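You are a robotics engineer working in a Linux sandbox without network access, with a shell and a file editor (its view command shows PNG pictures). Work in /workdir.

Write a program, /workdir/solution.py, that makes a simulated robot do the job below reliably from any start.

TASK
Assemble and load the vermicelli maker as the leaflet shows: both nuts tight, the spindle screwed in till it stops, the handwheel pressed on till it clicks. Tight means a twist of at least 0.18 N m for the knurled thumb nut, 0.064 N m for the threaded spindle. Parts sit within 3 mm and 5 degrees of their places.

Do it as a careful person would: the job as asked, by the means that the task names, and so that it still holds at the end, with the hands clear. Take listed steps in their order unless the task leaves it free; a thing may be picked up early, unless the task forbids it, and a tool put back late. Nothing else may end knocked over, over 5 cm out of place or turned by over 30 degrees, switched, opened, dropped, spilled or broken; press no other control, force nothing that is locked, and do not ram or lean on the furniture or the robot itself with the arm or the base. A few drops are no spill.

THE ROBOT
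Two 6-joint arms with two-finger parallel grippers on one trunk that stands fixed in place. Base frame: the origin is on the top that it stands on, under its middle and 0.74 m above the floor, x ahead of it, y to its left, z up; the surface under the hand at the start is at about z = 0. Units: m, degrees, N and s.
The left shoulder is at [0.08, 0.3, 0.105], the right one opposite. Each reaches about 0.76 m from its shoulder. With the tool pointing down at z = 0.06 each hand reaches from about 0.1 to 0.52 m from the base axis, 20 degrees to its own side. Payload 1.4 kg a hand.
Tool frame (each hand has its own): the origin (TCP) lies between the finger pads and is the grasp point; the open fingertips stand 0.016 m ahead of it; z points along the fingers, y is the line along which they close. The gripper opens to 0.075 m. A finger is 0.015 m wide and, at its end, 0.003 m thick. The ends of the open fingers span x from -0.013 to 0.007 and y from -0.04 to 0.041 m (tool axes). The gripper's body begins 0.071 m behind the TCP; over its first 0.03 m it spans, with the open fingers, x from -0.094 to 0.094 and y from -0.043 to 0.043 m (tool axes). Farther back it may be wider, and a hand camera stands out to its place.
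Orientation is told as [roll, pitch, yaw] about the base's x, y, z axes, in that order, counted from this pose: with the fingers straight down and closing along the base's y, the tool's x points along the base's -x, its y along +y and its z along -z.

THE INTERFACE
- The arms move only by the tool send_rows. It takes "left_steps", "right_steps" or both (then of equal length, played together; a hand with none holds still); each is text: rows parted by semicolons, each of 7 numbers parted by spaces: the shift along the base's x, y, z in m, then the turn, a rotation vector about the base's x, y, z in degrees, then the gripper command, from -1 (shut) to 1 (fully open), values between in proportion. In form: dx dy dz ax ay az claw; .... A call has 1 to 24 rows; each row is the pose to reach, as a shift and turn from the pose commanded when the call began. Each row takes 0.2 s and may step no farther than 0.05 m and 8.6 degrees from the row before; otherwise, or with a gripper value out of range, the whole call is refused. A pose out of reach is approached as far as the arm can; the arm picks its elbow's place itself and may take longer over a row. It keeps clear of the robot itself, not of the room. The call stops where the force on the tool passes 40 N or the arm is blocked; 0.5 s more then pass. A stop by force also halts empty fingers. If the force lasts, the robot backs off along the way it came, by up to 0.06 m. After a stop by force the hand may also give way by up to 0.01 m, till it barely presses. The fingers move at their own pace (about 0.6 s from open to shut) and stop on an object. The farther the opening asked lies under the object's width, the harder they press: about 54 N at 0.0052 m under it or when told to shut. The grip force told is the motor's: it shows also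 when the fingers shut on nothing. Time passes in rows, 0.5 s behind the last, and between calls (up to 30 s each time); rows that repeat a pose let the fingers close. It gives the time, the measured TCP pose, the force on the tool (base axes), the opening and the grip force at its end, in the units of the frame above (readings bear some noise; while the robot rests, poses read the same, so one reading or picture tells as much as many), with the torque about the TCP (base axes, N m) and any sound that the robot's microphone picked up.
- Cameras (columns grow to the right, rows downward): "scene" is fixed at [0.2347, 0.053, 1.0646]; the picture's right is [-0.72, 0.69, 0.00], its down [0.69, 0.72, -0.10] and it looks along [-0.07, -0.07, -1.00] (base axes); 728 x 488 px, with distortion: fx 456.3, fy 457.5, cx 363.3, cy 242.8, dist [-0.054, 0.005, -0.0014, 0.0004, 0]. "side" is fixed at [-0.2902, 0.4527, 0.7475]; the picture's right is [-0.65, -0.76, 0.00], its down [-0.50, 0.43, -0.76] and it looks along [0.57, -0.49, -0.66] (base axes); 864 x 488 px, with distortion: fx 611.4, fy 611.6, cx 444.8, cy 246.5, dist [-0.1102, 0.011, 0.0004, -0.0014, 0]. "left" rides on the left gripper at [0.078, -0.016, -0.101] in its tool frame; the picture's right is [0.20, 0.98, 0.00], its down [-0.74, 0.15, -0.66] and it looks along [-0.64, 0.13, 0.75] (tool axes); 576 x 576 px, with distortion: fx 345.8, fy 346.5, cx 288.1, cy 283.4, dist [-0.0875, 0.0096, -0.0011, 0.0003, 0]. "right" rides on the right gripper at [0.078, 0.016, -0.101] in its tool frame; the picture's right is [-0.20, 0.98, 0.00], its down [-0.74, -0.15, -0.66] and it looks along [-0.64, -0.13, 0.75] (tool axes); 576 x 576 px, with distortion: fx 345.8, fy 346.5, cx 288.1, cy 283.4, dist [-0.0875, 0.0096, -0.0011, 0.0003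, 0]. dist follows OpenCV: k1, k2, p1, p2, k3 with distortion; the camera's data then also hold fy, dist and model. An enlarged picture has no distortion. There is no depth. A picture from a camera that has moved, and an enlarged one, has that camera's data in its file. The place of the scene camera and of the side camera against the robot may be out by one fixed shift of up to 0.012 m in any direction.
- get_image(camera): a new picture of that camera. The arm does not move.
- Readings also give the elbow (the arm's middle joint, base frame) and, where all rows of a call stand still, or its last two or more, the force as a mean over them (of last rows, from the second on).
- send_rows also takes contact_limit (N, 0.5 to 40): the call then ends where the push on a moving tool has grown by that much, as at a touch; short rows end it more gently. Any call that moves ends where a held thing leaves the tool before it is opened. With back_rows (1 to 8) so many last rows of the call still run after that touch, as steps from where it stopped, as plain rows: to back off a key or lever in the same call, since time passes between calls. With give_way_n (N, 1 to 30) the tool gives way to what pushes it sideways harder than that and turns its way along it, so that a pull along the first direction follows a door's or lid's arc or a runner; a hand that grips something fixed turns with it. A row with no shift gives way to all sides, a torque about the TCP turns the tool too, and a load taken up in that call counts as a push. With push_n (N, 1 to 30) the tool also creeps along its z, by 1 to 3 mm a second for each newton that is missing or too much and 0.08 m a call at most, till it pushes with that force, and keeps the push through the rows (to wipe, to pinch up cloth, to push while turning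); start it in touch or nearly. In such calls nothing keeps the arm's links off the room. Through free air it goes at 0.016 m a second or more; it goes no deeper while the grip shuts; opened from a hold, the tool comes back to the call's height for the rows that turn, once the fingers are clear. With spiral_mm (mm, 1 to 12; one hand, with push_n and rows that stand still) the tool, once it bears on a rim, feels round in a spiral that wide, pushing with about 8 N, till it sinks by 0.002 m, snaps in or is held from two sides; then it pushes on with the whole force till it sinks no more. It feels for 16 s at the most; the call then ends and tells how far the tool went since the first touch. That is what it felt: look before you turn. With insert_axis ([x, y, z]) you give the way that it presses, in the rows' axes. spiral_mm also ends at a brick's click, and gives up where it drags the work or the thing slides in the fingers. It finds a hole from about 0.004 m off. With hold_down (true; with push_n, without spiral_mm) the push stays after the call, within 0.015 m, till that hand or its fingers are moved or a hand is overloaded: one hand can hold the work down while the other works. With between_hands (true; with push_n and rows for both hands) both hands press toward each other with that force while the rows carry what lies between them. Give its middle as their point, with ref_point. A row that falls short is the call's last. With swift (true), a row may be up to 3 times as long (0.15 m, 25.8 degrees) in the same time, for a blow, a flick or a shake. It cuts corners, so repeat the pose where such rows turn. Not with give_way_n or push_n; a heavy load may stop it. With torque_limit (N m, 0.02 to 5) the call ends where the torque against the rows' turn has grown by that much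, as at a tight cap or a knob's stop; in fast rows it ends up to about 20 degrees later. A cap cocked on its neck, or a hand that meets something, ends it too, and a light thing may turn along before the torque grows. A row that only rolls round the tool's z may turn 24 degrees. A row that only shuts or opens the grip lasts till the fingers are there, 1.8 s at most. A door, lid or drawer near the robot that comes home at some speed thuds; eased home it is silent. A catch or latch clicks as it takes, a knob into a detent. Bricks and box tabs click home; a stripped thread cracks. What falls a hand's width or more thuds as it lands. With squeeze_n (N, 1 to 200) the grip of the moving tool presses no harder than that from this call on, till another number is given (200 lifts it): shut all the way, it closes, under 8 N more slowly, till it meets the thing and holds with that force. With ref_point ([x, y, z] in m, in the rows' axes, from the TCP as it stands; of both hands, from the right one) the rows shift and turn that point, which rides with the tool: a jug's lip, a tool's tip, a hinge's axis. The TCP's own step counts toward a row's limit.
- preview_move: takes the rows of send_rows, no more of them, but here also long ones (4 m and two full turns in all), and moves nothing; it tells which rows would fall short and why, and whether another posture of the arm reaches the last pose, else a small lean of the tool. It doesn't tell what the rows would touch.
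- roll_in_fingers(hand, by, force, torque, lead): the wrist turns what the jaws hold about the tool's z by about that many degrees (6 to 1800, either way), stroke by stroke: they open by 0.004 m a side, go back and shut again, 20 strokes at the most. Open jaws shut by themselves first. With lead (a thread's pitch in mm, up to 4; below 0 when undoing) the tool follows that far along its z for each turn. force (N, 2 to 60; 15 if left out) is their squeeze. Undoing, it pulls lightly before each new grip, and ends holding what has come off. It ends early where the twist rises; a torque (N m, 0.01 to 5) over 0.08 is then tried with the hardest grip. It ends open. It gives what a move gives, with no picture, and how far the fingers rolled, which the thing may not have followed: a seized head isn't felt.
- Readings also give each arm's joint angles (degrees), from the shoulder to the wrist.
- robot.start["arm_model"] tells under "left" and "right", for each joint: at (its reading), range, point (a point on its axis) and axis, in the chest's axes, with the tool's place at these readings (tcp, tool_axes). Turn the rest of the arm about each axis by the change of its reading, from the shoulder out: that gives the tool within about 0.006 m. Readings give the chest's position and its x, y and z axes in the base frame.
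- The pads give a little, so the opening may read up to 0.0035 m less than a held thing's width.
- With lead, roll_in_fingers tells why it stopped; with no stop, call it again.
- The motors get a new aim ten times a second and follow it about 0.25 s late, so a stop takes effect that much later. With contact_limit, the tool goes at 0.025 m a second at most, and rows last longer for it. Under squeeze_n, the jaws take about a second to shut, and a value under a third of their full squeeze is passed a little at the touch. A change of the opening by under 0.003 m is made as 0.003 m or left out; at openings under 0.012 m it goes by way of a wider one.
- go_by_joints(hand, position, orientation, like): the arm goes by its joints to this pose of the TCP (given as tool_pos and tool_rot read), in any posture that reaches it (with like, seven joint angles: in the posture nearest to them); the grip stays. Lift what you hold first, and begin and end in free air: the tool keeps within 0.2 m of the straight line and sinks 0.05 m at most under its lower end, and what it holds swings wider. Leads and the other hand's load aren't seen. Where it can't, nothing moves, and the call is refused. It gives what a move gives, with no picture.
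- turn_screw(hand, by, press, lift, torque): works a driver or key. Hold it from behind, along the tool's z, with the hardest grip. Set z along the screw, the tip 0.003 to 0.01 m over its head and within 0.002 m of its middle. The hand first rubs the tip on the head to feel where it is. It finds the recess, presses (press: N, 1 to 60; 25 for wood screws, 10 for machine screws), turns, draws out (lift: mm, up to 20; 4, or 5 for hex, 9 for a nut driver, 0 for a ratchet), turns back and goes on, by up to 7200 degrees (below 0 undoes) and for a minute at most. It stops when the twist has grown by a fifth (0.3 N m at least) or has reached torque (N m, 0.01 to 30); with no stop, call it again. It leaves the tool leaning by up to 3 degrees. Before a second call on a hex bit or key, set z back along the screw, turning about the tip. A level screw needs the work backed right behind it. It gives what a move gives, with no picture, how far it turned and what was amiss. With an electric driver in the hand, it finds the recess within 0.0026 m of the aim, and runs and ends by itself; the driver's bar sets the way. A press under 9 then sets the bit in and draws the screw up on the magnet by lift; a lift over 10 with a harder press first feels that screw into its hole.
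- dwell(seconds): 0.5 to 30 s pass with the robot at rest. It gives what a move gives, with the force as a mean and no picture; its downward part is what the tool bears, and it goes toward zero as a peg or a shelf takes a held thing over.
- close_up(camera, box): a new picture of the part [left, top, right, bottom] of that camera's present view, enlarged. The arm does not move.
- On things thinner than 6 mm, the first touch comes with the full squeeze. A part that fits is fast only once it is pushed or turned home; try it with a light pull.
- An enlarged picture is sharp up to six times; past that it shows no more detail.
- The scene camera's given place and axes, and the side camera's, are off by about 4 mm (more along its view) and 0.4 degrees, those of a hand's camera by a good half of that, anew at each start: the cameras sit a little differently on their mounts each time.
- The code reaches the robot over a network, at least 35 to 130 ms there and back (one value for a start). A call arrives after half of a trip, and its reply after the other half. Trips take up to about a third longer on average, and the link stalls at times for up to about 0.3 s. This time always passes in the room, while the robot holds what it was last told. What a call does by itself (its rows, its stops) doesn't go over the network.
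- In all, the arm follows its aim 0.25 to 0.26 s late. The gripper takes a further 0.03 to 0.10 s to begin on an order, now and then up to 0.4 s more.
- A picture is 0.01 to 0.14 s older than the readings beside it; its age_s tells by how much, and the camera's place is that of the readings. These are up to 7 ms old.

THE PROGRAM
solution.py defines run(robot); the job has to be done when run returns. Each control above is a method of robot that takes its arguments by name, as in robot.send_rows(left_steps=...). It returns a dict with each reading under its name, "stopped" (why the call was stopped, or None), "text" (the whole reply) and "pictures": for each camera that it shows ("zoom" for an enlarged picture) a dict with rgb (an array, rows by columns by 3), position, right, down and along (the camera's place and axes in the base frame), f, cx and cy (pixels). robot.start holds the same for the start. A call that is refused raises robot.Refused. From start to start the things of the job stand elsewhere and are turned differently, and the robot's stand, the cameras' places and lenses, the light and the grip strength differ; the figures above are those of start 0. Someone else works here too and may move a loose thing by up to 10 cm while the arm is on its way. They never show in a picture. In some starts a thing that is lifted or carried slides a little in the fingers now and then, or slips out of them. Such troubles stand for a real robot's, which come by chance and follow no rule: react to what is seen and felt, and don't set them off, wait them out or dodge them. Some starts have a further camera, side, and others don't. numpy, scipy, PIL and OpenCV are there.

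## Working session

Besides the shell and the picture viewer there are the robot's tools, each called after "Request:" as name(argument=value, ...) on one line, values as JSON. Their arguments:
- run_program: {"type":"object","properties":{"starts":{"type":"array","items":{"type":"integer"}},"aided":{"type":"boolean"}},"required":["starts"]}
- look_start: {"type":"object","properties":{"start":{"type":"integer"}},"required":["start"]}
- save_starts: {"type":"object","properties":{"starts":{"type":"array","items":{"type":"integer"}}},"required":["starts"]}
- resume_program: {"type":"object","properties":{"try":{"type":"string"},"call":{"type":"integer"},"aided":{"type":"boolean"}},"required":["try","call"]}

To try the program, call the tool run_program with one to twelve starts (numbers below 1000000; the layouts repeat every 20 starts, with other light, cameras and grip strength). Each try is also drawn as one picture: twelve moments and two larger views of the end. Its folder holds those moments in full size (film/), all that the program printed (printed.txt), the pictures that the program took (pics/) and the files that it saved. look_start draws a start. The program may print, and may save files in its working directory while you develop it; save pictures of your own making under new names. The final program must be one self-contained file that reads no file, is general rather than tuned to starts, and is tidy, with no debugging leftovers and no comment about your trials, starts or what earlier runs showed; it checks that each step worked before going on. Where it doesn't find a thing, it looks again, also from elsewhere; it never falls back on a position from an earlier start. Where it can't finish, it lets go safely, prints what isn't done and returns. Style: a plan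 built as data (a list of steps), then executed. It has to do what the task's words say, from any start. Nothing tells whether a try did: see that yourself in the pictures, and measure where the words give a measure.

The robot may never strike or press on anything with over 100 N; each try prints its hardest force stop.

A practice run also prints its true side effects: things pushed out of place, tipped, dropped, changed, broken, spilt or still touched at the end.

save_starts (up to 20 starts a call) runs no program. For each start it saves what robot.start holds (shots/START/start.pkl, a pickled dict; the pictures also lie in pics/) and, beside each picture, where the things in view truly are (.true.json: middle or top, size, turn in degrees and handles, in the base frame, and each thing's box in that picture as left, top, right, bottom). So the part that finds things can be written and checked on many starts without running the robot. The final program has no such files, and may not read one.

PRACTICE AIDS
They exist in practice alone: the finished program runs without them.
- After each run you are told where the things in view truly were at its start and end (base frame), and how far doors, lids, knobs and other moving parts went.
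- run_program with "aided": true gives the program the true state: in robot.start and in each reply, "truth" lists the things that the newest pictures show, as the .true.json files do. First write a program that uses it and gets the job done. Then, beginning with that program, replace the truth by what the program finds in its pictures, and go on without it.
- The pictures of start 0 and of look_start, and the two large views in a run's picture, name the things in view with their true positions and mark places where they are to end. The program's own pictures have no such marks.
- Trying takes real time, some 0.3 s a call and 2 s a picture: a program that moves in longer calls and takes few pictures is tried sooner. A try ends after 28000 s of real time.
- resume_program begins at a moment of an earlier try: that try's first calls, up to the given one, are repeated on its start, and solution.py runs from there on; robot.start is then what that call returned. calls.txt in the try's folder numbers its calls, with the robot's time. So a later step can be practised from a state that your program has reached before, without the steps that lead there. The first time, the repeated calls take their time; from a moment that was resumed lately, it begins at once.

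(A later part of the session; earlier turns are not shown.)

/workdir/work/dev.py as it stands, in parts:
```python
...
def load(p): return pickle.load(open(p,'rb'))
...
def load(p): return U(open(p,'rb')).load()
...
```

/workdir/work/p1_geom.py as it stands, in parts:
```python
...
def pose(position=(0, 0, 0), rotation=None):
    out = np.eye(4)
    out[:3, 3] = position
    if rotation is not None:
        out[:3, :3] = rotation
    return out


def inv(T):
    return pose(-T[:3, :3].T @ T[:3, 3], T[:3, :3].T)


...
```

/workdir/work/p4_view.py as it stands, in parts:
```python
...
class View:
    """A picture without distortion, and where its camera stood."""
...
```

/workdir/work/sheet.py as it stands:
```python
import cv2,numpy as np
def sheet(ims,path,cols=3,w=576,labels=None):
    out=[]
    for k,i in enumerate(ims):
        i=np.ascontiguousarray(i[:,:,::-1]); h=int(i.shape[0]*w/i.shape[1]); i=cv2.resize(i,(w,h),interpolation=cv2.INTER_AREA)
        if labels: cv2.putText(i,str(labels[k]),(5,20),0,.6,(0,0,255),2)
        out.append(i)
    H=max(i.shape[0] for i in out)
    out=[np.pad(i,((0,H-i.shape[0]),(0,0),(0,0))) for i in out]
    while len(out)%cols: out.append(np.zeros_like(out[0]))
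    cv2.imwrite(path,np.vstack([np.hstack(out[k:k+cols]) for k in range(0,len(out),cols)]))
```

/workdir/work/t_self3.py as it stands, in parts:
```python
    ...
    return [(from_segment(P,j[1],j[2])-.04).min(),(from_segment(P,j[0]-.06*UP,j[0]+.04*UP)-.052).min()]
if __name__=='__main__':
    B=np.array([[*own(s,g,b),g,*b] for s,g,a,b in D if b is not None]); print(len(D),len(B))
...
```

Request:
run_program(starts=[21,22,23,28,29,30,33,35,36,39], aided=true)

```text
start 21: the program ran to its end; ended at 10 s after 13 calls; force stops 0; side effects: none; picture: runs/023_start21/film.png
truly, at the start (base frame, m): brass noodle die middle [0.378, 0.289, 0.015], turned 175.0 degrees; press barrel middle [0.262, 0.125, 0.042], turned -164.0 degrees; roll of rice dough middle [0.519, 0.248, 0.021], turned 83.0 degrees; press piston middle [0.33, 0.095, 0.02], turned -175.0 degrees; press crossbar middle [0.427, -0.376, 0.016], turned -178.0 degrees; knurled thumb nut middle [0.2, -0.177, 0.016], turned -38.0 degrees; knurled thumb nut middle [0.462, -0.177, 0.012], turned 146.0 degrees; threaded spindle middle [0.32, -0.35, 0.055], turned -90.0 degrees; press handwheel middle [0.324, -0.218, 0.021], turned 46.0 degrees; spindle board middle [0.325, -0.275, 0.019], turned -90.0 degrees; pink napkin middle [0.383, 0.398, 0.019], its own corners [[0.364, 0.342, 0.001], [0.277, 0.374, 0.017], [0.333, 0.443, 0.001], [0.509, 0.348, 0.006]], 26% lying open; barrel board middle [0.325, 0.165, 0.004], turned -90.0 degrees; yellow t-shirt middle [0.391, -0.517, 0.032], its own corners (two of the hem, then the upper outer ends) [[0.289, -0.544, 0.002], [0.378, -0.559, 0.001], [0.464, -0.589, 0.003], [0.353, -0.424, 0.001]], the middle of its top edge [0.487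, -0.483, 0.009], 23% lying open; vermicelli maker stand middle [0.26, -0.055, 0.082], turned -90.0 degrees; vermicelli maker leaflet middle [0.588, -0.055, 0.133], turned -90.0 degrees
truly, at the end (base frame, m): brass noodle die middle [0.378, 0.289, 0.015], turned 175.0 degrees; press barrel middle [0.262, 0.125, 0.042], turned -164.0 degrees; roll of rice dough middle [0.519, 0.248, 0.021], turned 83.0 degrees; press piston middle [0.33, 0.095, 0.02], turned -175.0 degrees; press crossbar middle [0.427, -0.376, 0.016], turned -178.0 degrees; knurled thumb nut middle [0.2, -0.177, 0.016], turned -38.0 degrees; knurled thumb nut middle [0.462, -0.177, 0.012], turned 146.0 degrees; threaded spindle middle [0.32, -0.35, 0.055], turned -90.0 degrees; press handwheel middle [0.324, -0.218, 0.021], turned 46.0 degrees; spindle board middle [0.325, -0.275, 0.019], turned -90.0 degrees; barrel board middle [0.325, 0.165, 0.004], turned -90.0 degrees; pink napkin middle [0.383, 0.398, 0.019], its own corners [[0.364, 0.342, 0.001], [0.277, 0.374, 0.017], [0.333, 0.443, 0.001], [0.509, 0.348, 0.006]], 26% lying open; vermicelli maker stand middle [0.26, -0.055, 0.082], turned -90.0 degrees; yellow t-shirt middle [0.391, -0.517, 0.032], its own corners (two of the hem, then the upper outer ends) [[0.289, -0.544, 0.002], [0.378, -0.559, 0.001], [0.464, -0.589, 0.003], [0.353, -0.424, 0.001]], the middle of its top edge [0.487, -0.483, 0.009], 23% lying open

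start 22: the program ran to its end; ended at 10 s after 13 calls; force stops 0; side effects: none; picture: runs/023_start22/film.png
truly, at the start (base frame, m): brass noodle die middle [0.28, 0.064, 0.017], turned -122.0 degrees; press barrel middle [0.262, 0.239, 0.039], turned 67.0 degrees; roll of rice dough middle [0.518, 0.301, 0.021], turned -6.0 degrees; press piston middle [0.354, 0.157, 0.02], turned 12.0 degrees; press crossbar middle [0.465, -0.325, 0.024], turned -90.0 degrees; knurled thumb nut middle [0.272, -0.232, 0.016], turned -9.0 degrees; knurled thumb nut middle [0.284, -0.447, 0.009], turned 25.0 degrees; threaded spindle middle [0.37, -0.4, 0.055], turned -90.0 degrees; press handwheel middle [0.36, -0.267, 0.021], turned -90.0 degrees; pink napkin middle [0.433, 0.349, 0.02], its own corners [[0.414, 0.292, 0.001], [0.327, 0.323, 0.017], [0.383, 0.393, 0.001], [0.561, 0.311, 0.004]], 26% lying open; spindle board middle [0.375, -0.325, 0.019], turned -90.0 degrees; barrel board middle [0.375, 0.115, 0.004], turned -90.0 degrees; vermicelli maker stand middle [0.31, -0.105, 0.082], turned -90.0 degrees; yellow t-shirt middle [0.441, -0.567, 0.032], its own corners (two of the hem, then the upper outer ends) [[0.339, -0.594, 0.002], [0.428, -0.609, 0.001], [0.514, -0.639, 0.003], [0.403, -0.474, 0.001]], the middle of its top edge [0.537, -0.533, 0.009], 23% lying open; vermicelli maker leaflet middle [0.628, -0.048, 0.133], turned -88.0 degrees
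truly, at the end (base frame, m): brass noodle die middle [0.28, 0.064, 0.017], turned -122.0 degrees; press barrel middle [0.262, 0.239, 0.039], turned 67.0 degrees; roll of rice dough middle [0.518, 0.301, 0.021], turned -6.0 degrees; press piston middle [0.354, 0.157, 0.02], turned 12.0 degrees; press crossbar middle [0.465, -0.325, 0.024], turned -90.0 degrees; knurled thumb nut middle [0.272, -0.232, 0.016], turned -9.0 degrees; knurled thumb nut middle [0.284, -0.447, 0.009], turned 25.0 degrees; threaded spindle middle [0.37, -0.4, 0.055], turned -90.0 degrees; press handwheel middle [0.36, -0.267, 0.021], turned -90.0 degrees; spindle board middle [0.375, -0.325, 0.019], turned -90.0 degrees; vermicelli maker stand middle [0.31, -0.105, 0.082], turned -90.0 degrees; pink napkin middle [0.433, 0.349, 0.02], its own corners [[0.414, 0.292, 0.001], [0.327, 0.323, 0.017], [0.383, 0.393, 0.001], [0.561, 0.311, 0.004]], 26% lying open; barrel board middle [0.375, 0.115, 0.004], turned -90.0 degrees

start 23: the program ran to its end; ended at 10 s after 15 calls; force stops 0; side effects: none; picture: runs/023_start23/film.png
truly, at the start (base frame, m): brass noodle die middle [0.344, 0.108, 0.017], turned -27.0 degrees; press barrel middle [0.225, 0.245, 0.038], turned 2.0 degrees; roll of rice dough middle [0.48, 0.273, 0.037], turned -100.0 degrees; press piston middle [0.494, 0.036, 0.016], turned -50.0 degrees; press crossbar middle [0.465, -0.275, 0.024], turned -90.0 degrees; knurled thumb nut middle [0.422, -0.317, 0.016], turned -98.0 degrees; knurled thumb nut middle [0.316, -0.372, 0.016], turned 153.0 degrees; threaded spindle middle [0.37, -0.35, 0.055], turned -90.0 degrees; press handwheel middle [0.382, -0.232, 0.021], turned 116.0 degrees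; spindle board middle [0.375, -0.275, 0.019], turned -90.0 degrees; pink napkin middle [0.433, 0.398, 0.019], its own corners [[0.414, 0.342, 0.001], [0.327, 0.374, 0.017], [0.383, 0.443, 0.001], [0.559, 0.348, 0.006]], 26% lying open; barrel board middle [0.375, 0.163, 0.004], turned -91.0 degrees; yellow t-shirt middle [0.441, -0.517, 0.032], its own corners (two of the hem, then the upper outer ends) [[0.339, -0.544, 0.002], [0.428, -0.559, 0.001], [0.514, -0.589, 0.003], [0.403, -0.424, 0.001]], the middle of its top edge [0.537, -0.483, 0.009], 23% lying open; vermicelli maker stand middle [0.31, -0.055, 0.082], turned -90.0 degrees; vermicelli maker leaflet middle [0.638, -0.055, 0.133], turned -90.0 degrees
truly, at the end (base frame, m): brass noodle die middle [0.344, 0.108, 0.017], turned -27.0 degrees; press barrel middle [0.225, 0.245, 0.038], turned 2.0 degrees; roll of rice dough middle [0.48, 0.273, 0.037], turned -100.0 degrees; press piston middle [0.494, 0.036, 0.016], turned -50.0 degrees; press crossbar middle [0.465, -0.275, 0.024], turned -90.0 degrees; knurled thumb nut middle [0.422, -0.317, 0.016], turned -98.0 degrees; knurled thumb nut middle [0.316, -0.372, 0.016], turned 153.0 degrees; threaded spindle middle [0.37, -0.35, 0.055], turned -90.0 degrees; press handwheel middle [0.382, -0.232, 0.021], turned 116.0 degrees; spindle board middle [0.375, -0.275, 0.019], turned -90.0 degrees; barrel board middle [0.375, 0.163, 0.004], turned -91.0 degrees; vermicelli maker stand middle [0.31, -0.055, 0.082], turned -90.0 degrees; pink napkin middle [0.433, 0.398, 0.019], its own corners [[0.414, 0.342, 0.001], [0.327, 0.374, 0.017], [0.383, 0.443, 0.001], [0.559, 0.348, 0.006]], 26% lying open; yellow t-shirt middle [0.441, -0.517, 0.032], its own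 corners (two of the hem, then the upper outer ends) [[0.339, -0.544, 0.002], [0.428, -0.559, 0.001], [0.514, -0.589, 0.003], [0.403, -0.424, 0.001]], the middle of its top edge [0.537, -0.483, 0.009], 23% lying open

start 28: the program ran to its end; ended at 11 s after 14 calls; force stops 0; side effects: none; picture: runs/023_start28/film.png
truly, at the start (base frame, m): brass noodle die middle [0.478, 0.389, 0.015], turned 20.0 degrees; press barrel middle [0.27, 0.393, 0.04], turned -15.0 degrees; roll of rice dough middle [0.348, 0.309, 0.037], turned -40.0 degrees; press piston middle [0.493, 0.305, 0.02], turned 103.0 degrees; press crossbar middle [0.471, -0.122, 0.022], turned 92.0 degrees; knurled thumb nut middle [0.262, -0.116, 0.016], turned 102.0 degrees; knurled thumb nut middle [0.276, -0.18, 0.016], turned -165.0 degrees; threaded spindle middle [0.368, -0.25, 0.055], turned -90.0 degrees; press handwheel middle [0.381, -0.159, 0.021], turned -147.0 degrees; yellow t-shirt middle [0.441, -0.417, 0.032], its own corners (two of the hem, then the upper outer ends) [[0.339, -0.444, 0.002], [0.428, -0.459, 0.001], [0.514, -0.489, 0.003], [0.403, -0.324, 0.001]], the middle of its top edge [0.537, -0.383, 0.009], 23% lying open; spindle board middle [0.374, -0.175, 0.019], turned -90.0 degrees; pink napkin middle [0.433, 0.498, 0.019], its own corners [[0.414, 0.442, 0.001], [0.327, 0.474, 0.017], [0.383, 0.543, 0.001], [0.559, 0.448, 0.006]], 26% lying open; barrel board middle [0.37, 0.266, 0.004], turned -90.0 degrees; vermicelli maker stand middle [0.31, 0.045, 0.082], turned -90.0 degrees; vermicelli maker leaflet middle [0.636, 0.079, 0.133], turned -90.0 degrees
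truly, at the end (base frame, m): brass noodle die middle [0.478, 0.389, 0.015], turned 20.0 degrees; press barrel middle [0.27, 0.393, 0.04], turned -15.0 degrees; roll of rice dough middle [0.348, 0.309, 0.037], turned -40.0 degrees; press piston middle [0.493, 0.305, 0.02], turned 103.0 degrees; press crossbar middle [0.471, -0.122, 0.022], turned 92.0 degrees; knurled thumb nut middle [0.262, -0.116, 0.016], turned 102.0 degrees; knurled thumb nut middle [0.276, -0.18, 0.016], turned -165.0 degrees; threaded spindle middle [0.368, -0.25, 0.055], turned -90.0 degrees; press handwheel middle [0.381, -0.159, 0.021], turned -147.0 degrees; barrel board middle [0.37, 0.266, 0.004], turned -90.0 degrees; spindle board middle [0.374, -0.175, 0.019], turned -90.0 degrees; vermicelli maker stand middle [0.31, 0.045, 0.082], turned -90.0 degrees; yellow t-shirt middle [0.441, -0.417, 0.032], its own corners (two of the hem, then the upper outer ends) [[0.339, -0.444, 0.002], [0.428, -0.459, 0.001], [0.514, -0.489, 0.003], [0.403, -0.324, 0.001]], the middle of its top edge [0.537, -0.383, 0.009], 23% lying open; pink napkin middle [0.433, 0.498, 0.019], its own corners [[0.414, 0.442, 0.001], [0.327, 0.474, 0.017], [0.383, 0.543, 0.001], [0.559, 0.448, 0.006]], 26% lying open

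start 29: the program ran to its end; ended at 10 s after 14 calls; force stops 0; side effects: none; picture: runs/023_start29/film.png
truly, at the start (base frame, m): brass noodle die middle [0.335, 0.24, 0.017], turned -80.0 degrees; press barrel middle [0.423, 0.395, 0.039], turned 12.0 degrees; roll of rice dough middle [0.283, 0.437, 0.021], turned -3.0 degrees; press piston middle [0.513, 0.315, 0.017], turned 83.0 degrees; press crossbar middle [0.465, -0.175, 0.024], turned -90.0 degrees; knurled thumb nut middle [0.283, -0.118, 0.016], turned 162.0 degrees; knurled thumb nut middle [0.424, -0.238, 0.016], turned -178.0 degrees; threaded spindle middle [0.37, -0.25, 0.055], turned -90.0 degrees; press handwheel middle [0.371, -0.149, 0.021], turned 76.0 degrees; barrel board middle [0.375, 0.265, 0.004], turned -90.0 degrees; yellow t-shirt middle [0.441, -0.417, 0.032], its own corners (two of the hem, then the upper outer ends) [[0.339, -0.444, 0.002], [0.428, -0.459, 0.001], [0.514, -0.489, 0.003], [0.403, -0.324, 0.001]], the middle of its top edge [0.537, -0.383, 0.009], 23% lying open; spindle board middle [0.375, -0.175, 0.019], turned -90.0 degrees; pink napkin middle [0.433, 0.498, 0.019], its own corners [[0.414, 0.442, 0.001], [0.327, 0.474, 0.017], [0.383, 0.543, 0.001], [0.559, 0.448, 0.006]], 26% lying open; vermicelli maker stand middle [0.31, 0.045, 0.082], turned -90.0 degrees; vermicelli maker leaflet middle [0.625, 0.058, 0.133], turned -91.0 degrees
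truly, at the end (base frame, m): brass noodle die middle [0.335, 0.24, 0.017], turned -80.0 degrees; press barrel middle [0.423, 0.395, 0.039], turned 12.0 degrees; roll of rice dough middle [0.283, 0.437, 0.021], turned -3.0 degrees; press piston middle [0.513, 0.315, 0.017], turned 83.0 degrees; press crossbar middle [0.465, -0.175, 0.024], turned -90.0 degrees; knurled thumb nut middle [0.283, -0.118, 0.016], turned 162.0 degrees; knurled thumb nut middle [0.424, -0.238, 0.016], turned -178.0 degrees; threaded spindle middle [0.37, -0.25, 0.055], turned -90.0 degrees; press handwheel middle [0.371, -0.149, 0.021], turned 76.0 degrees; barrel board middle [0.375, 0.265, 0.004], turned -90.0 degrees; spindle board middle [0.375, -0.175, 0.019], turned -90.0 degrees; yellow t-shirt middle [0.441, -0.417, 0.032], its own corners (two of the hem, then the upper outer ends) [[0.339, -0.444, 0.002], [0.428, -0.459, 0.001], [0.514, -0.489, 0.003], [0.403, -0.324, 0.001]], the middle of its top edge [0.537, -0.383, 0.009], 23% lying open; vermicelli maker stand middle [0.31, 0.045, 0.082], turned -90.0 degrees; pink napkin middle [0.433, 0.498, 0.019], its own corners [[0.414, 0.442, 0.001], [0.327, 0.474, 0.017], [0.383, 0.543, 0.001], [0.559, 0.448, 0.006]], 26% lying open

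start 30: the program ran to its end; ended at 10 s after 15 calls; force stops 0; side effects: none; picture: runs/023_start30/film.png
truly, at the start (base frame, m): brass noodle die middle [0.462, 0.02, 0.017], turned -44.0 degrees; press barrel middle [0.264, 0.159, 0.042], turned 75.0 degrees; roll of rice dough middle [0.389, 0.159, 0.037], turned 149.0 degrees; press piston middle [0.455, 0.098, 0.02], turned 5.0 degrees; press crossbar middle [0.51, -0.378, 0.015], turned 11.0 degrees; knurled thumb nut middle [0.507, -0.241, 0.012], turned -105.0 degrees; knurled thumb nut middle [0.271, -0.231, 0.016], turned 135.0 degrees; threaded spindle middle [0.368, -0.398, 0.055], turned -89.0 degrees; press handwheel middle [0.34, -0.321, 0.021], turned -88.0 degrees; pink napkin middle [0.433, 0.348, 0.019], its own corners [[0.414, 0.292, 0.001], [0.327, 0.324, 0.017], [0.383, 0.393, 0.001], [0.559, 0.298, 0.006]], 26% lying open; spindle board middle [0.371, -0.323, 0.019], turned -89.0 degrees; barrel board middle [0.375, 0.115, 0.004], turned -90.0 degrees; vermicelli maker stand middle [0.31, -0.105, 0.082], turned -90.0 degrees; vermicelli maker leaflet middle [0.633, -0.124, 0.133], turned -90.0 degrees; yellow t-shirt middle [0.441, -0.567, 0.032], its own corners (two of the hem, then the upper outer ends) [[0.339, -0.594, 0.002], [0.428, -0.609, 0.001], [0.514, -0.639, 0.003], [0.403, -0.474, 0.001]], the middle of its top edge [0.537, -0.533, 0.009], 23% lying open
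truly, at the end (base frame, m): brass noodle die middle [0.462, 0.02, 0.017], turned -44.0 degrees; press barrel middle [0.264, 0.159, 0.042], turned 75.0 degrees; roll of rice dough middle [0.389, 0.159, 0.037], turned 149.0 degrees; press piston middle [0.455, 0.098, 0.02], turned 5.0 degrees; press crossbar middle [0.51, -0.378, 0.015], turned 11.0 degrees; knurled thumb nut middle [0.507, -0.241, 0.012], turned -105.0 degrees; knurled thumb nut middle [0.271, -0.231, 0.016], turned 135.0 degrees; threaded spindle middle [0.368, -0.398, 0.055], turned -89.0 degrees; press handwheel middle [0.34, -0.321, 0.021], turned -88.0 degrees; spindle board middle [0.371, -0.323, 0.019], turned -89.0 degrees; vermicelli maker stand middle [0.31, -0.105, 0.082], turned -90.0 degrees; pink napkin middle [0.433, 0.348, 0.019], its own corners [[0.414, 0.292, 0.001], [0.327, 0.324, 0.017], [0.383, 0.393, 0.001], [0.559, 0.298, 0.006]], 26% lying open; barrel board middle [0.375, 0.115, 0.004], turned -90.0 degrees

start 33: the program ran to its end; ended at 11 s after 16 calls; force stops 0; side effects: none; picture: runs/023_start33/film.png
truly, at the start (base frame, m): brass noodle die middle [0.285, 0.193, 0.017], turned -141.0 degrees; press barrel middle [0.371, 0.146, 0.042], turned 2.0 degrees; roll of rice dough middle [0.255, 0.313, 0.037], turned 87.0 degrees; press piston middle [0.468, 0.151, 0.02], turned -11.0 degrees; press crossbar middle [0.465, -0.225, 0.024], turned -90.0 degrees; knurled thumb nut middle [0.275, -0.187, 0.016], turned -128.0 degrees; knurled thumb nut middle [0.289, -0.246, 0.016], turned -60.0 degrees; threaded spindle middle [0.37, -0.3, 0.055], turned -90.0 degrees; press handwheel middle [0.383, -0.17, 0.021], turned -78.0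 degrees; spindle board middle [0.375, -0.225, 0.019], turned -90.0 degrees; barrel board middle [0.375, 0.215, 0.004], turned -90.0 degrees; pink napkin middle [0.433, 0.448, 0.019], its own corners [[0.414, 0.392, 0.001], [0.327, 0.424, 0.017], [0.383, 0.493, 0.001], [0.559, 0.398, 0.006]], 26% lying open; yellow t-shirt middle [0.441, -0.467, 0.032], its own corners (two of the hem, then the upper outer ends) [[0.339, -0.494, 0.002], [0.428, -0.509, 0.001], [0.514, -0.539, 0.003], [0.403, -0.374, 0.001]], the middle of its top edge [0.537, -0.433, 0.009], 23% lying open; vermicelli maker stand middle [0.31, -0.005, 0.082], turned -90.0 degrees; vermicelli maker leaflet middle [0.638, -0.005, 0.133], turned -90.0 degrees
truly, at the end (base frame, m): brass noodle die middle [0.285, 0.193, 0.017], turned -141.0 degrees; press barrel middle [0.371, 0.146, 0.042], turned 2.0 degrees; roll of rice dough middle [0.255, 0.313, 0.037], turned 87.0 degrees; press piston middle [0.468, 0.151, 0.02], turned -11.0 degrees; press crossbar middle [0.465, -0.225, 0.024], turned -90.0 degrees; knurled thumb nut middle [0.275, -0.187, 0.016], turned -128.0 degrees; knurled thumb nut middle [0.289, -0.246, 0.016], turned -60.0 degrees; threaded spindle middle [0.37, -0.3, 0.055], turned -90.0 degrees; press handwheel middle [0.383, -0.17, 0.021], turned -78.0 degrees; spindle board middle [0.375, -0.225, 0.019], turned -90.0 degrees; barrel board middle [0.375, 0.215, 0.004], turned -90.0 degrees; pink napkin middle [0.433, 0.448, 0.019], its own corners [[0.414, 0.392, 0.001], [0.327, 0.424, 0.017], [0.383, 0.493, 0.001], [0.559, 0.398, 0.006]], 26% lying open; yellow t-shirt middle [0.441, -0.467, 0.032], its own corners (two of the hem, then the upper outer ends) [[0.339, -0.494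, 0.002], [0.428, -0.509, 0.001], [0.514, -0.539, 0.003], [0.403, -0.374, 0.001]], the middle of its top edge [0.537, -0.433, 0.009], 23% lying open; vermicelli maker stand middle [0.31, -0.005, 0.082], turned -90.0 degrees

start 35: the program ran to its end; ended at 10 s after 15 calls; force stops 0; side effects: none; picture: runs/023_start35/film.png
truly, at the start (base frame, m): brass noodle die middle [0.276, 0.175, 0.017], turned -18.0 degrees; press barrel middle [0.382, 0.306, 0.042], turned -9.0 degrees; roll of rice dough middle [0.49, 0.047, 0.021], turned -178.0 degrees; press piston middle [0.405, 0.209, 0.02], turned -166.0 degrees; press crossbar middle [0.452, -0.134, 0.019], turned 108.0 degrees; knurled thumb nut middle [0.298, -0.312, 0.016], turned -43.0 degrees; knurled thumb nut middle [0.236, -0.182, 0.011], turned 57.0 degrees; threaded spindle middle [0.373, -0.297, 0.055], turned -89.0 degrees; press handwheel middle [0.361, -0.164, 0.021], turned -89.0 degrees; spindle board middle [0.377, -0.222, 0.019], turned -89.0 degrees; barrel board middle [0.375, 0.215, 0.004], turned -90.0 degrees; pink napkin middle [0.433, 0.448, 0.019], its own corners [[0.414, 0.392, 0.001], [0.327, 0.424, 0.017], [0.383, 0.493, 0.001], [0.559, 0.398, 0.006]], 26% lying open; yellow t-shirt middle [0.441, -0.467, 0.032], its own corners (two of the hem, then the upper outer ends) [[0.339, -0.494, 0.002], [0.428, -0.509, 0.001], [0.514, -0.539, 0.003], [0.403, -0.374, 0.001]], the middle of its top edge [0.537, -0.433, 0.009], 23% lying open; vermicelli maker stand middle [0.31, -0.005, 0.082], turned -90.0 degrees; vermicelli maker leaflet middle [0.625, 0.008, 0.133], turned -91.0 degrees; lower tier board middle [0.575, 0.415, -0.191], turned -90.0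 degrees
truly, at the end (base frame, m): brass noodle die middle [0.276, 0.175, 0.017], turned -18.0 degrees; press barrel middle [0.382, 0.306, 0.042], turned -9.0 degrees; roll of rice dough middle [0.49, 0.047, 0.021], turned -178.0 degrees; press piston middle [0.405, 0.209, 0.02], turned -166.0 degrees; press crossbar middle [0.452, -0.134, 0.019], turned 108.0 degrees; knurled thumb nut middle [0.298, -0.312, 0.016], turned -43.0 degrees; knurled thumb nut middle [0.236, -0.182, 0.011], turned 57.0 degrees; threaded spindle middle [0.373, -0.297, 0.055], turned -89.0 degrees; press handwheel middle [0.361, -0.164, 0.021], turned -89.0 degrees; spindle board middle [0.377, -0.222, 0.019], turned -89.0 degrees; barrel board middle [0.375, 0.215, 0.004], turned -90.0 degrees; pink napkin middle [0.433, 0.448, 0.019], its own corners [[0.414, 0.392, 0.001], [0.327, 0.424, 0.017], [0.383, 0.493, 0.001], [0.559, 0.398, 0.006]], 26% lying open; yellow t-shirt middle [0.441, -0.467, 0.032], its own corners (two of the hem, then the upper outer ends) [[0.339, -0.494, 0.002], [0.428, -0.509, 0.001], [0.514, -0.539, 0.003], [0.403, -0.374, 0.001]], the middle of its top edge [0.537, -0.433, 0.009], 23% lying open; vermicelli maker stand middle [0.31, -0.005, 0.082], turned -90.0 degrees

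start 36: the program ran to its end; ended at 10 s after 16 calls; force stops 0; side effects: none; picture: runs/023_start36/film.png
truly, at the start (base frame, m): brass noodle die middle [0.298, 0.339, 0.015], turned -123.0 degrees; press barrel middle [0.355, 0.24, 0.042], turned -172.0 degrees; roll of rice dough middle [0.407, 0.312, 0.037], turned 14.0 degrees; press piston middle [0.502, 0.241, 0.02], turned -15.0 degrees; press crossbar middle [0.48, -0.289, 0.016], turned 4.0 degrees; knurled thumb nut middle [0.318, -0.325, 0.016], turned 67.0 degrees; knurled thumb nut middle [0.479, -0.102, 0.011], turned -56.0 degrees; threaded spindle middle [0.37, -0.3, 0.055], turned -90.0 degrees; press handwheel middle [0.381, -0.187, 0.021], turned 44.0 degrees; spindle board middle [0.375, -0.225, 0.019], turned -90.0 degrees; barrel board middle [0.375, 0.215, 0.004], turned -90.0 degrees; pink napkin middle [0.433, 0.448, 0.019], its own corners [[0.414, 0.392, 0.001], [0.327, 0.424, 0.017], [0.383, 0.493, 0.001], [0.559, 0.398, 0.006]], 26% lying open; yellow t-shirt middle [0.441, -0.467, 0.032], its own corners (two of the hem, then the upper outer ends) [[0.339, -0.494, 0.002], [0.428, -0.509, 0.001], [0.514, -0.539, 0.003], [0.403, -0.374, 0.001]], the middle of its top edge [0.537, -0.433, 0.009], 23% lying open; vermicelli maker stand middle [0.31, -0.005, 0.082], turned -90.0 degrees; vermicelli maker leaflet middle [0.638, -0.005, 0.133], turned -90.0 degrees
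truly, at the end (base frame, m): brass noodle die middle [0.298, 0.339, 0.015], turned -123.0 degrees; press barrel middle [0.355, 0.24, 0.042], turned -172.0 degrees; roll of rice dough middle [0.407, 0.312, 0.037], turned 14.0 degrees; press piston middle [0.502, 0.241, 0.02], turned -15.0 degrees; press crossbar middle [0.48, -0.289, 0.016], turned 4.0 degrees; knurled thumb nut middle [0.318, -0.325, 0.016], turned 67.0 degrees; knurled thumb nut middle [0.479, -0.102, 0.011], turned -56.0 degrees; threaded spindle middle [0.37, -0.3, 0.055], turned -90.0 degrees; press handwheel middle [0.381, -0.187, 0.021], turned 44.0 degrees; spindle board middle [0.375, -0.225, 0.019], turned -90.0 degrees; barrel board middle [0.375, 0.215, 0.004], turned -90.0 degrees; pink napkin middle [0.433, 0.448, 0.019], its own corners [[0.414, 0.392, 0.001], [0.327, 0.424, 0.017], [0.383, 0.493, 0.001], [0.559, 0.398, 0.006]], 26% lying open; yellow t-shirt middle [0.441, -0.467, 0.032], its own corners (two of the hem, then the upper outer ends) [[0.339, -0.494, 0.002], [0.428, -0.509, 0.001], [0.514, -0.539, 0.003], [0.403, -0.374, 0.001]], the middle of its top edge [0.537, -0.433, 0.009], 23% lying open; vermicelli maker stand middle [0.31, -0.005, 0.082], turned -90.0 degrees

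start 39: the program ran to its end; ended at 11 s after 16 calls; force stops 0; side effects: none; picture: runs/023_start39/film.png
truly, at the start (base frame, m): brass noodle die middle [0.259, 0.359, 0.017], turned 44.0 degrees; press barrel middle [0.267, 0.277, 0.042], turned -81.0 degrees; roll of rice dough middle [0.445, 0.279, 0.037], turned 101.0 degrees; press piston middle [0.358, 0.364, 0.02], turned -76.0 degrees; press crossbar middle [0.471, -0.241, 0.016], turned -149.0 degrees; knurled thumb nut middle [0.455, -0.064, 0.016], turned 116.0 degrees; knurled thumb nut middle [0.28, -0.114, 0.016], turned 118.0 degrees; threaded spindle middle [0.37, -0.25, 0.055], turned -90.0 degrees; press handwheel middle [0.36, -0.117, 0.021], turned -90.0 degrees; barrel board middle [0.375, 0.265, 0.004], turned -90.0 degrees; yellow t-shirt middle [0.441, -0.417, 0.032], its own corners (two of the hem, then the upper outer ends) [[0.339, -0.444, 0.002], [0.428, -0.459, 0.001], [0.514, -0.489, 0.003], [0.403, -0.324, 0.001]], the middle of its top edge [0.537, -0.383, 0.009], 23% lying open; spindle board middle [0.375, -0.175, 0.019], turned -90.0 degrees; pink napkin middle [0.433, 0.498, 0.019], its own corners [[0.414, 0.442, 0.001], [0.327, 0.474, 0.017], [0.383, 0.543, 0.001], [0.559, 0.448, 0.006]], 26% lying open; vermicelli maker stand middle [0.31, 0.045, 0.082], turned -90.0 degrees; vermicelli maker leaflet middle [0.626, 0.06, 0.133], turned -91.0 degrees
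truly, at the end (base frame, m): brass noodle die middle [0.259, 0.359, 0.017], turned 44.0 degrees; press barrel middle [0.267, 0.277, 0.042], turned -81.0 degrees; roll of rice dough middle [0.445, 0.279, 0.037], turned 101.0 degrees; press piston middle [0.358, 0.364, 0.02], turned -76.0 degrees; press crossbar middle [0.471, -0.241, 0.016], turned -149.0 degrees; knurled thumb nut middle [0.455, -0.064, 0.016], turned 116.0 degrees; knurled thumb nut middle [0.28, -0.114, 0.016], turned 118.0 degrees; threaded spindle middle [0.37, -0.25, 0.055], turned -90.0 degrees; press handwheel middle [0.36, -0.117, 0.021], turned -90.0 degrees; barrel board middle [0.375, 0.265, 0.004], turned -90.0 degrees; spindle board middle [0.375, -0.175, 0.019], turned -90.0 degrees; vermicelli maker stand middle [0.31, 0.045, 0.082], turned -90.0 degrees; yellow t-shirt middle [0.441, -0.417, 0.032], its own corners (two of the hem, then the upper outer ends) [[0.339, -0.444, 0.002], [0.428, -0.459, 0.001], [0.514, -0.489, 0.003], [0.403, -0.324, 0.001]], the middle of its top edge [0.537, -0.383, 0.009], 23% lying open; pink napkin middle [0.433, 0.498, 0.019], its own corners [[0.414, 0.442, 0.001], [0.327, 0.474, 0.017], [0.383, 0.543, 0.001], [0.559, 0.448, 0.006]], 26% lying open
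```

```bash
cd /workdir/work
cat > sv.py <<'E'
from dev import *
def un(p): return dict(p,rgb=cv2.imdecode(p['rgb'],1))
def data(s):
    D=load(glob.glob(f'/workdir/runs/*_start{s}/tuck.pkl')[0])
    D['tiles']=[un(p) for p in D['tiles']]; D['whole']={n:un(p) for n,p in D['whole'].items()}; D['start']['pictures']={n:un(p) for n,p in D['start']['pictures'].items()}
    t=D['truth'][0]; D['things']=t['things'] if isinstance(t,dict) else t
    return D
STARTS=[21,22,23,28,29,30,33,35,36,39]
E
python3 -c "
from sv import *
Ds=[data(s) for s in STARTS]
sheet([D['whole']['scene']['rgb'] for D in Ds],'a.png',3,640,STARTS)
print([len(D['tiles']) for D in Ds], Ds[0]['tiles'][0]['rgb'].shape, list(Ds[0]['reading'].keys()))
"
```

```text
[6, 6, 8, 7, 7, 8, 9, 8, 9, 9] (485, 728, 3) ['stopped', 'text', 'clock', 'left_tool_pos', 'left_tool_rot', 'left_ft_force', 'left_moment', 'left_finger_gap', 'left_grasp_force', 'left_joint angles', 'left_elbow', 'right_tool_pos', 'right_tool_rot', 'right_ft_force', 'right_moment', 'right_finger_gap', 'right_grasp_force', 'right_joint angles', 'right_elbow', "right joints allow a turn about the tool's z of", 'chest position', 'chest axes', 'truth']
```

View /workdir/work/a.png

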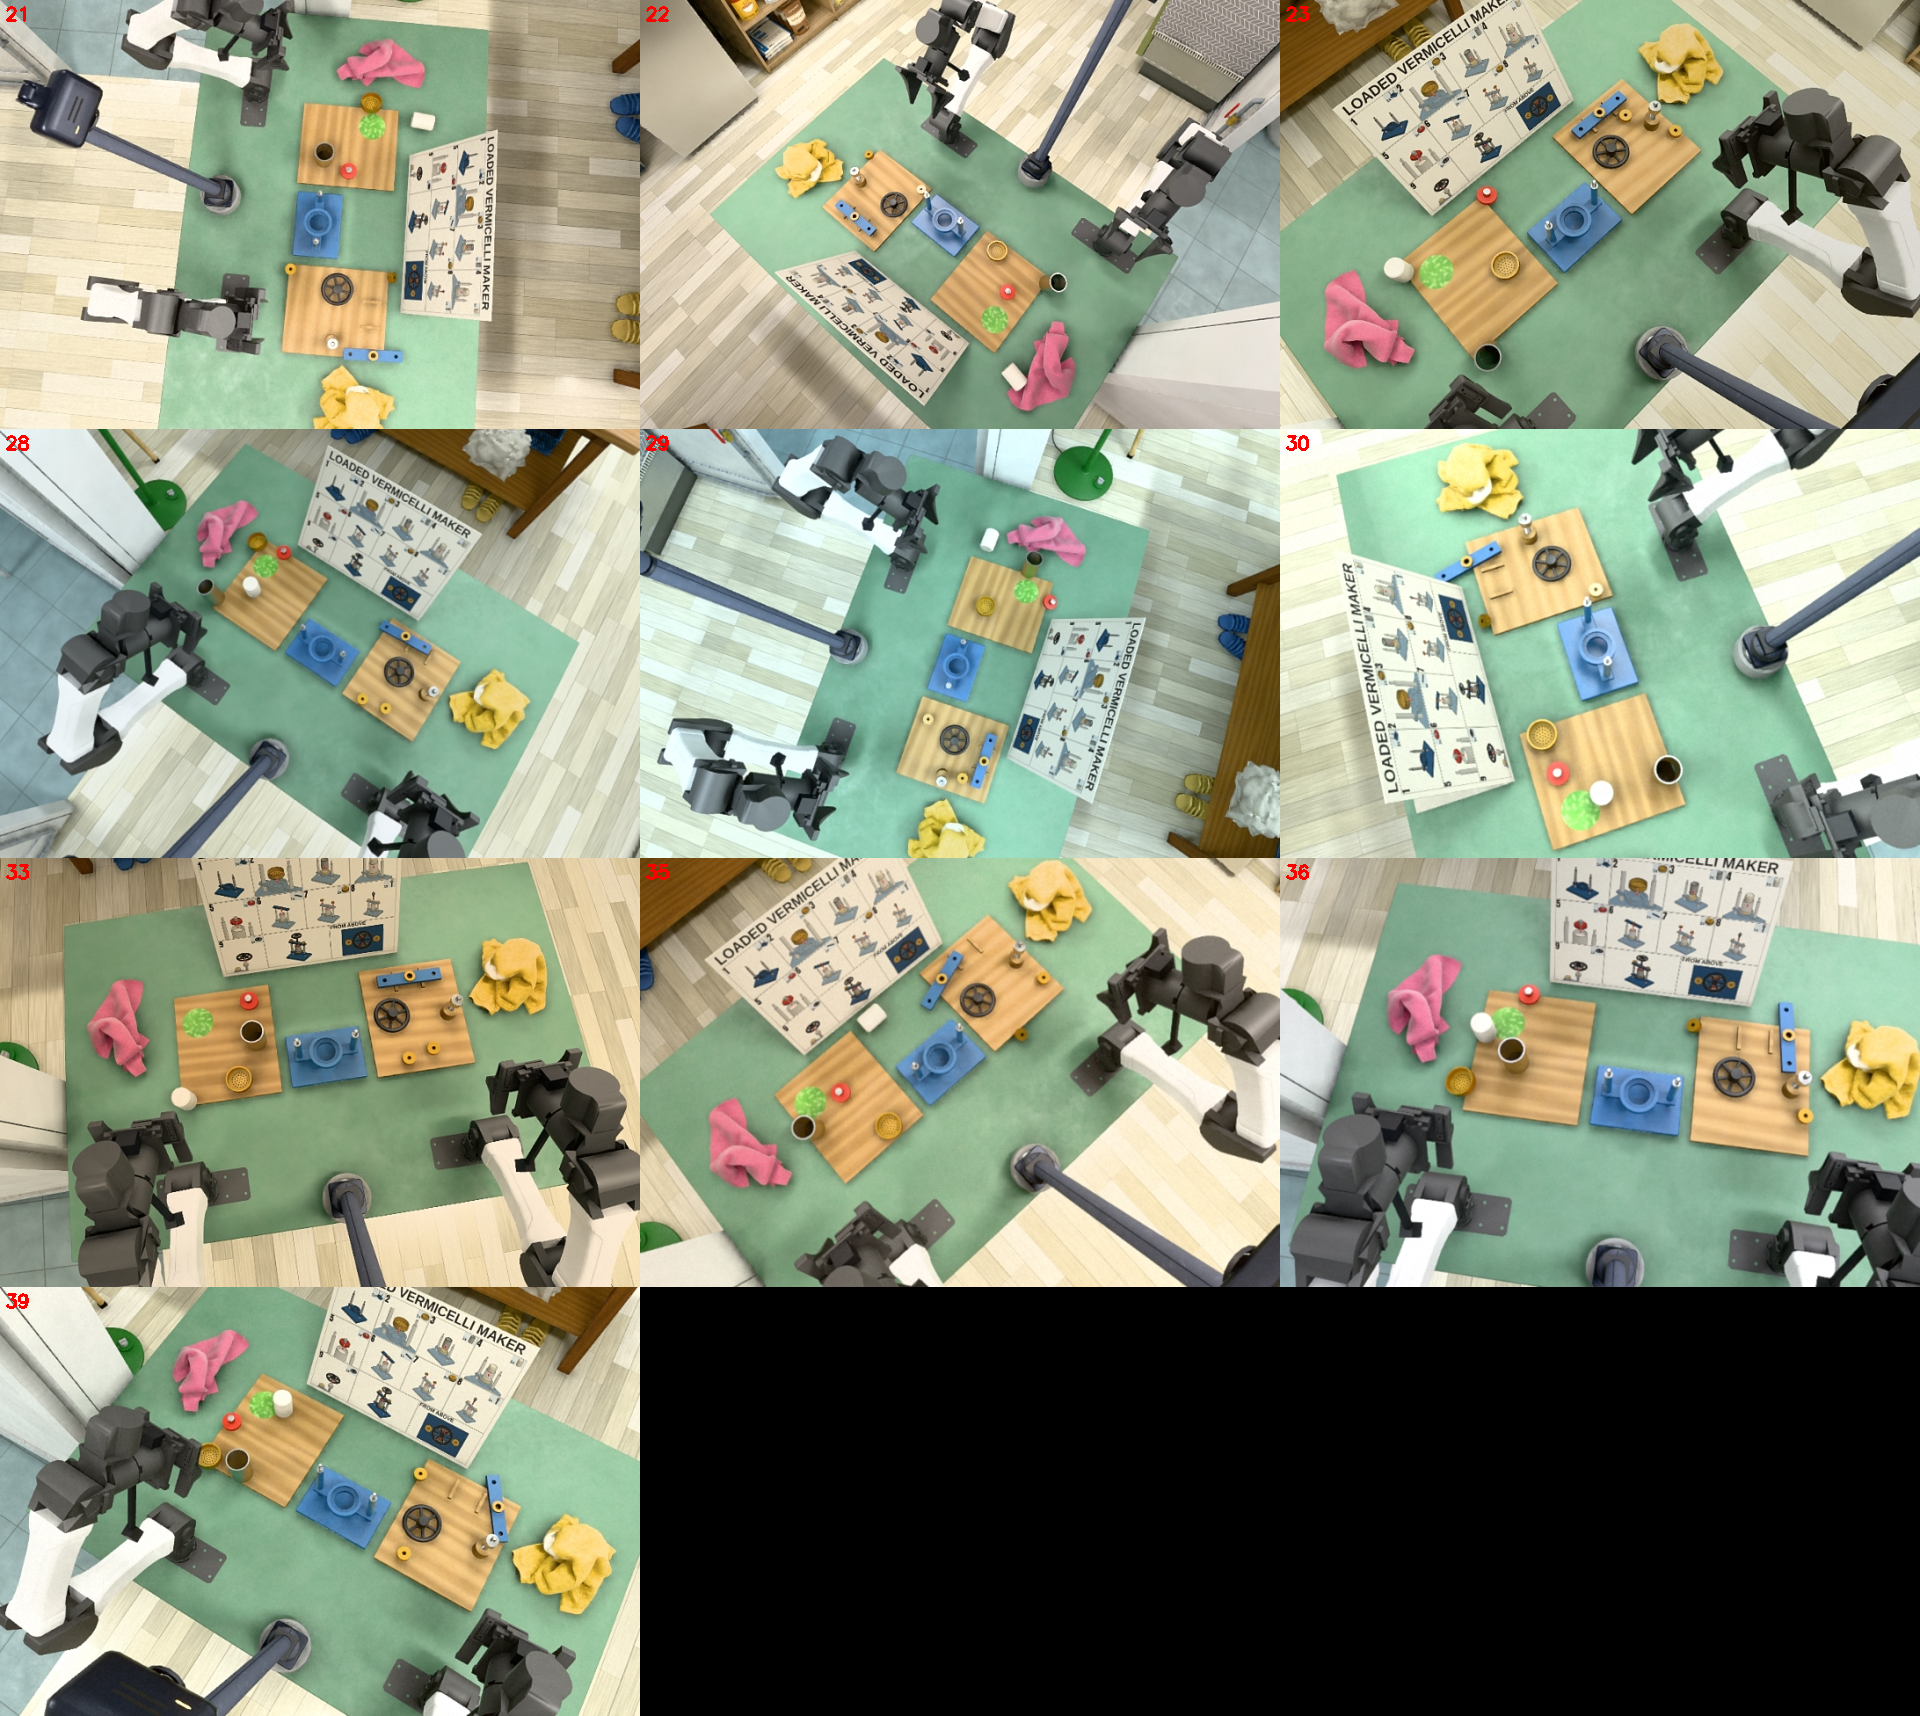

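```bash
cd /workdir/work && cat > t_top.py <<'E'
from sv import *
def top_view(views, low, high, pixel):
    eye = views[0].eye
    T = pose(eye, np.array([[0, -1, 0], [-1, 0, 0], [0, 0, -1.0]]))
    size = np.rint((np.subtract(high, low) / pixel)[::-1]).astype(int)
    cx, cy = (np.asarray(high) - eye[:2])[::-1] / pixel
    lens = lambda f, c: np.array([[f, 0, c[0]], [0, f, c[1]], [0, 0, 1]])
    rgb = np.zeros((size[1], size[0], 3), np.uint8)
    for view in views:
        warp = lens(eye[2] / pixel, (cx, cy)) @ T[:3, :3].T @ view.T[:3, :3] @ np.linalg.inv(lens(view.f, view.centre))
        seen = cv2.warpPerspective(np.full(view.rgb.shape[:2], 255, np.uint8), warp, tuple(size)) == 255
        rgb[seen] = cv2.warpPerspective(view.rgb, warp, tuple(size))[seen]
    return View(dict(rgb=rgb, f=eye[2] / pixel, cx=cx, cy=cy), T)
if __name__=='__main__':
    ims=[]
    for s in (22,29,30,28):
        D=data(s); v=top_view([View(D['whole']['scene'])]+[View(p) for p in D['tiles']],(0,-.65),(.7,.7),.001); ims.append(v.rgb)
    sheet(ims,'a.png',2,1000,(22,29,30,28))
E
python3 t_top.py
```

```text
(no output)
```

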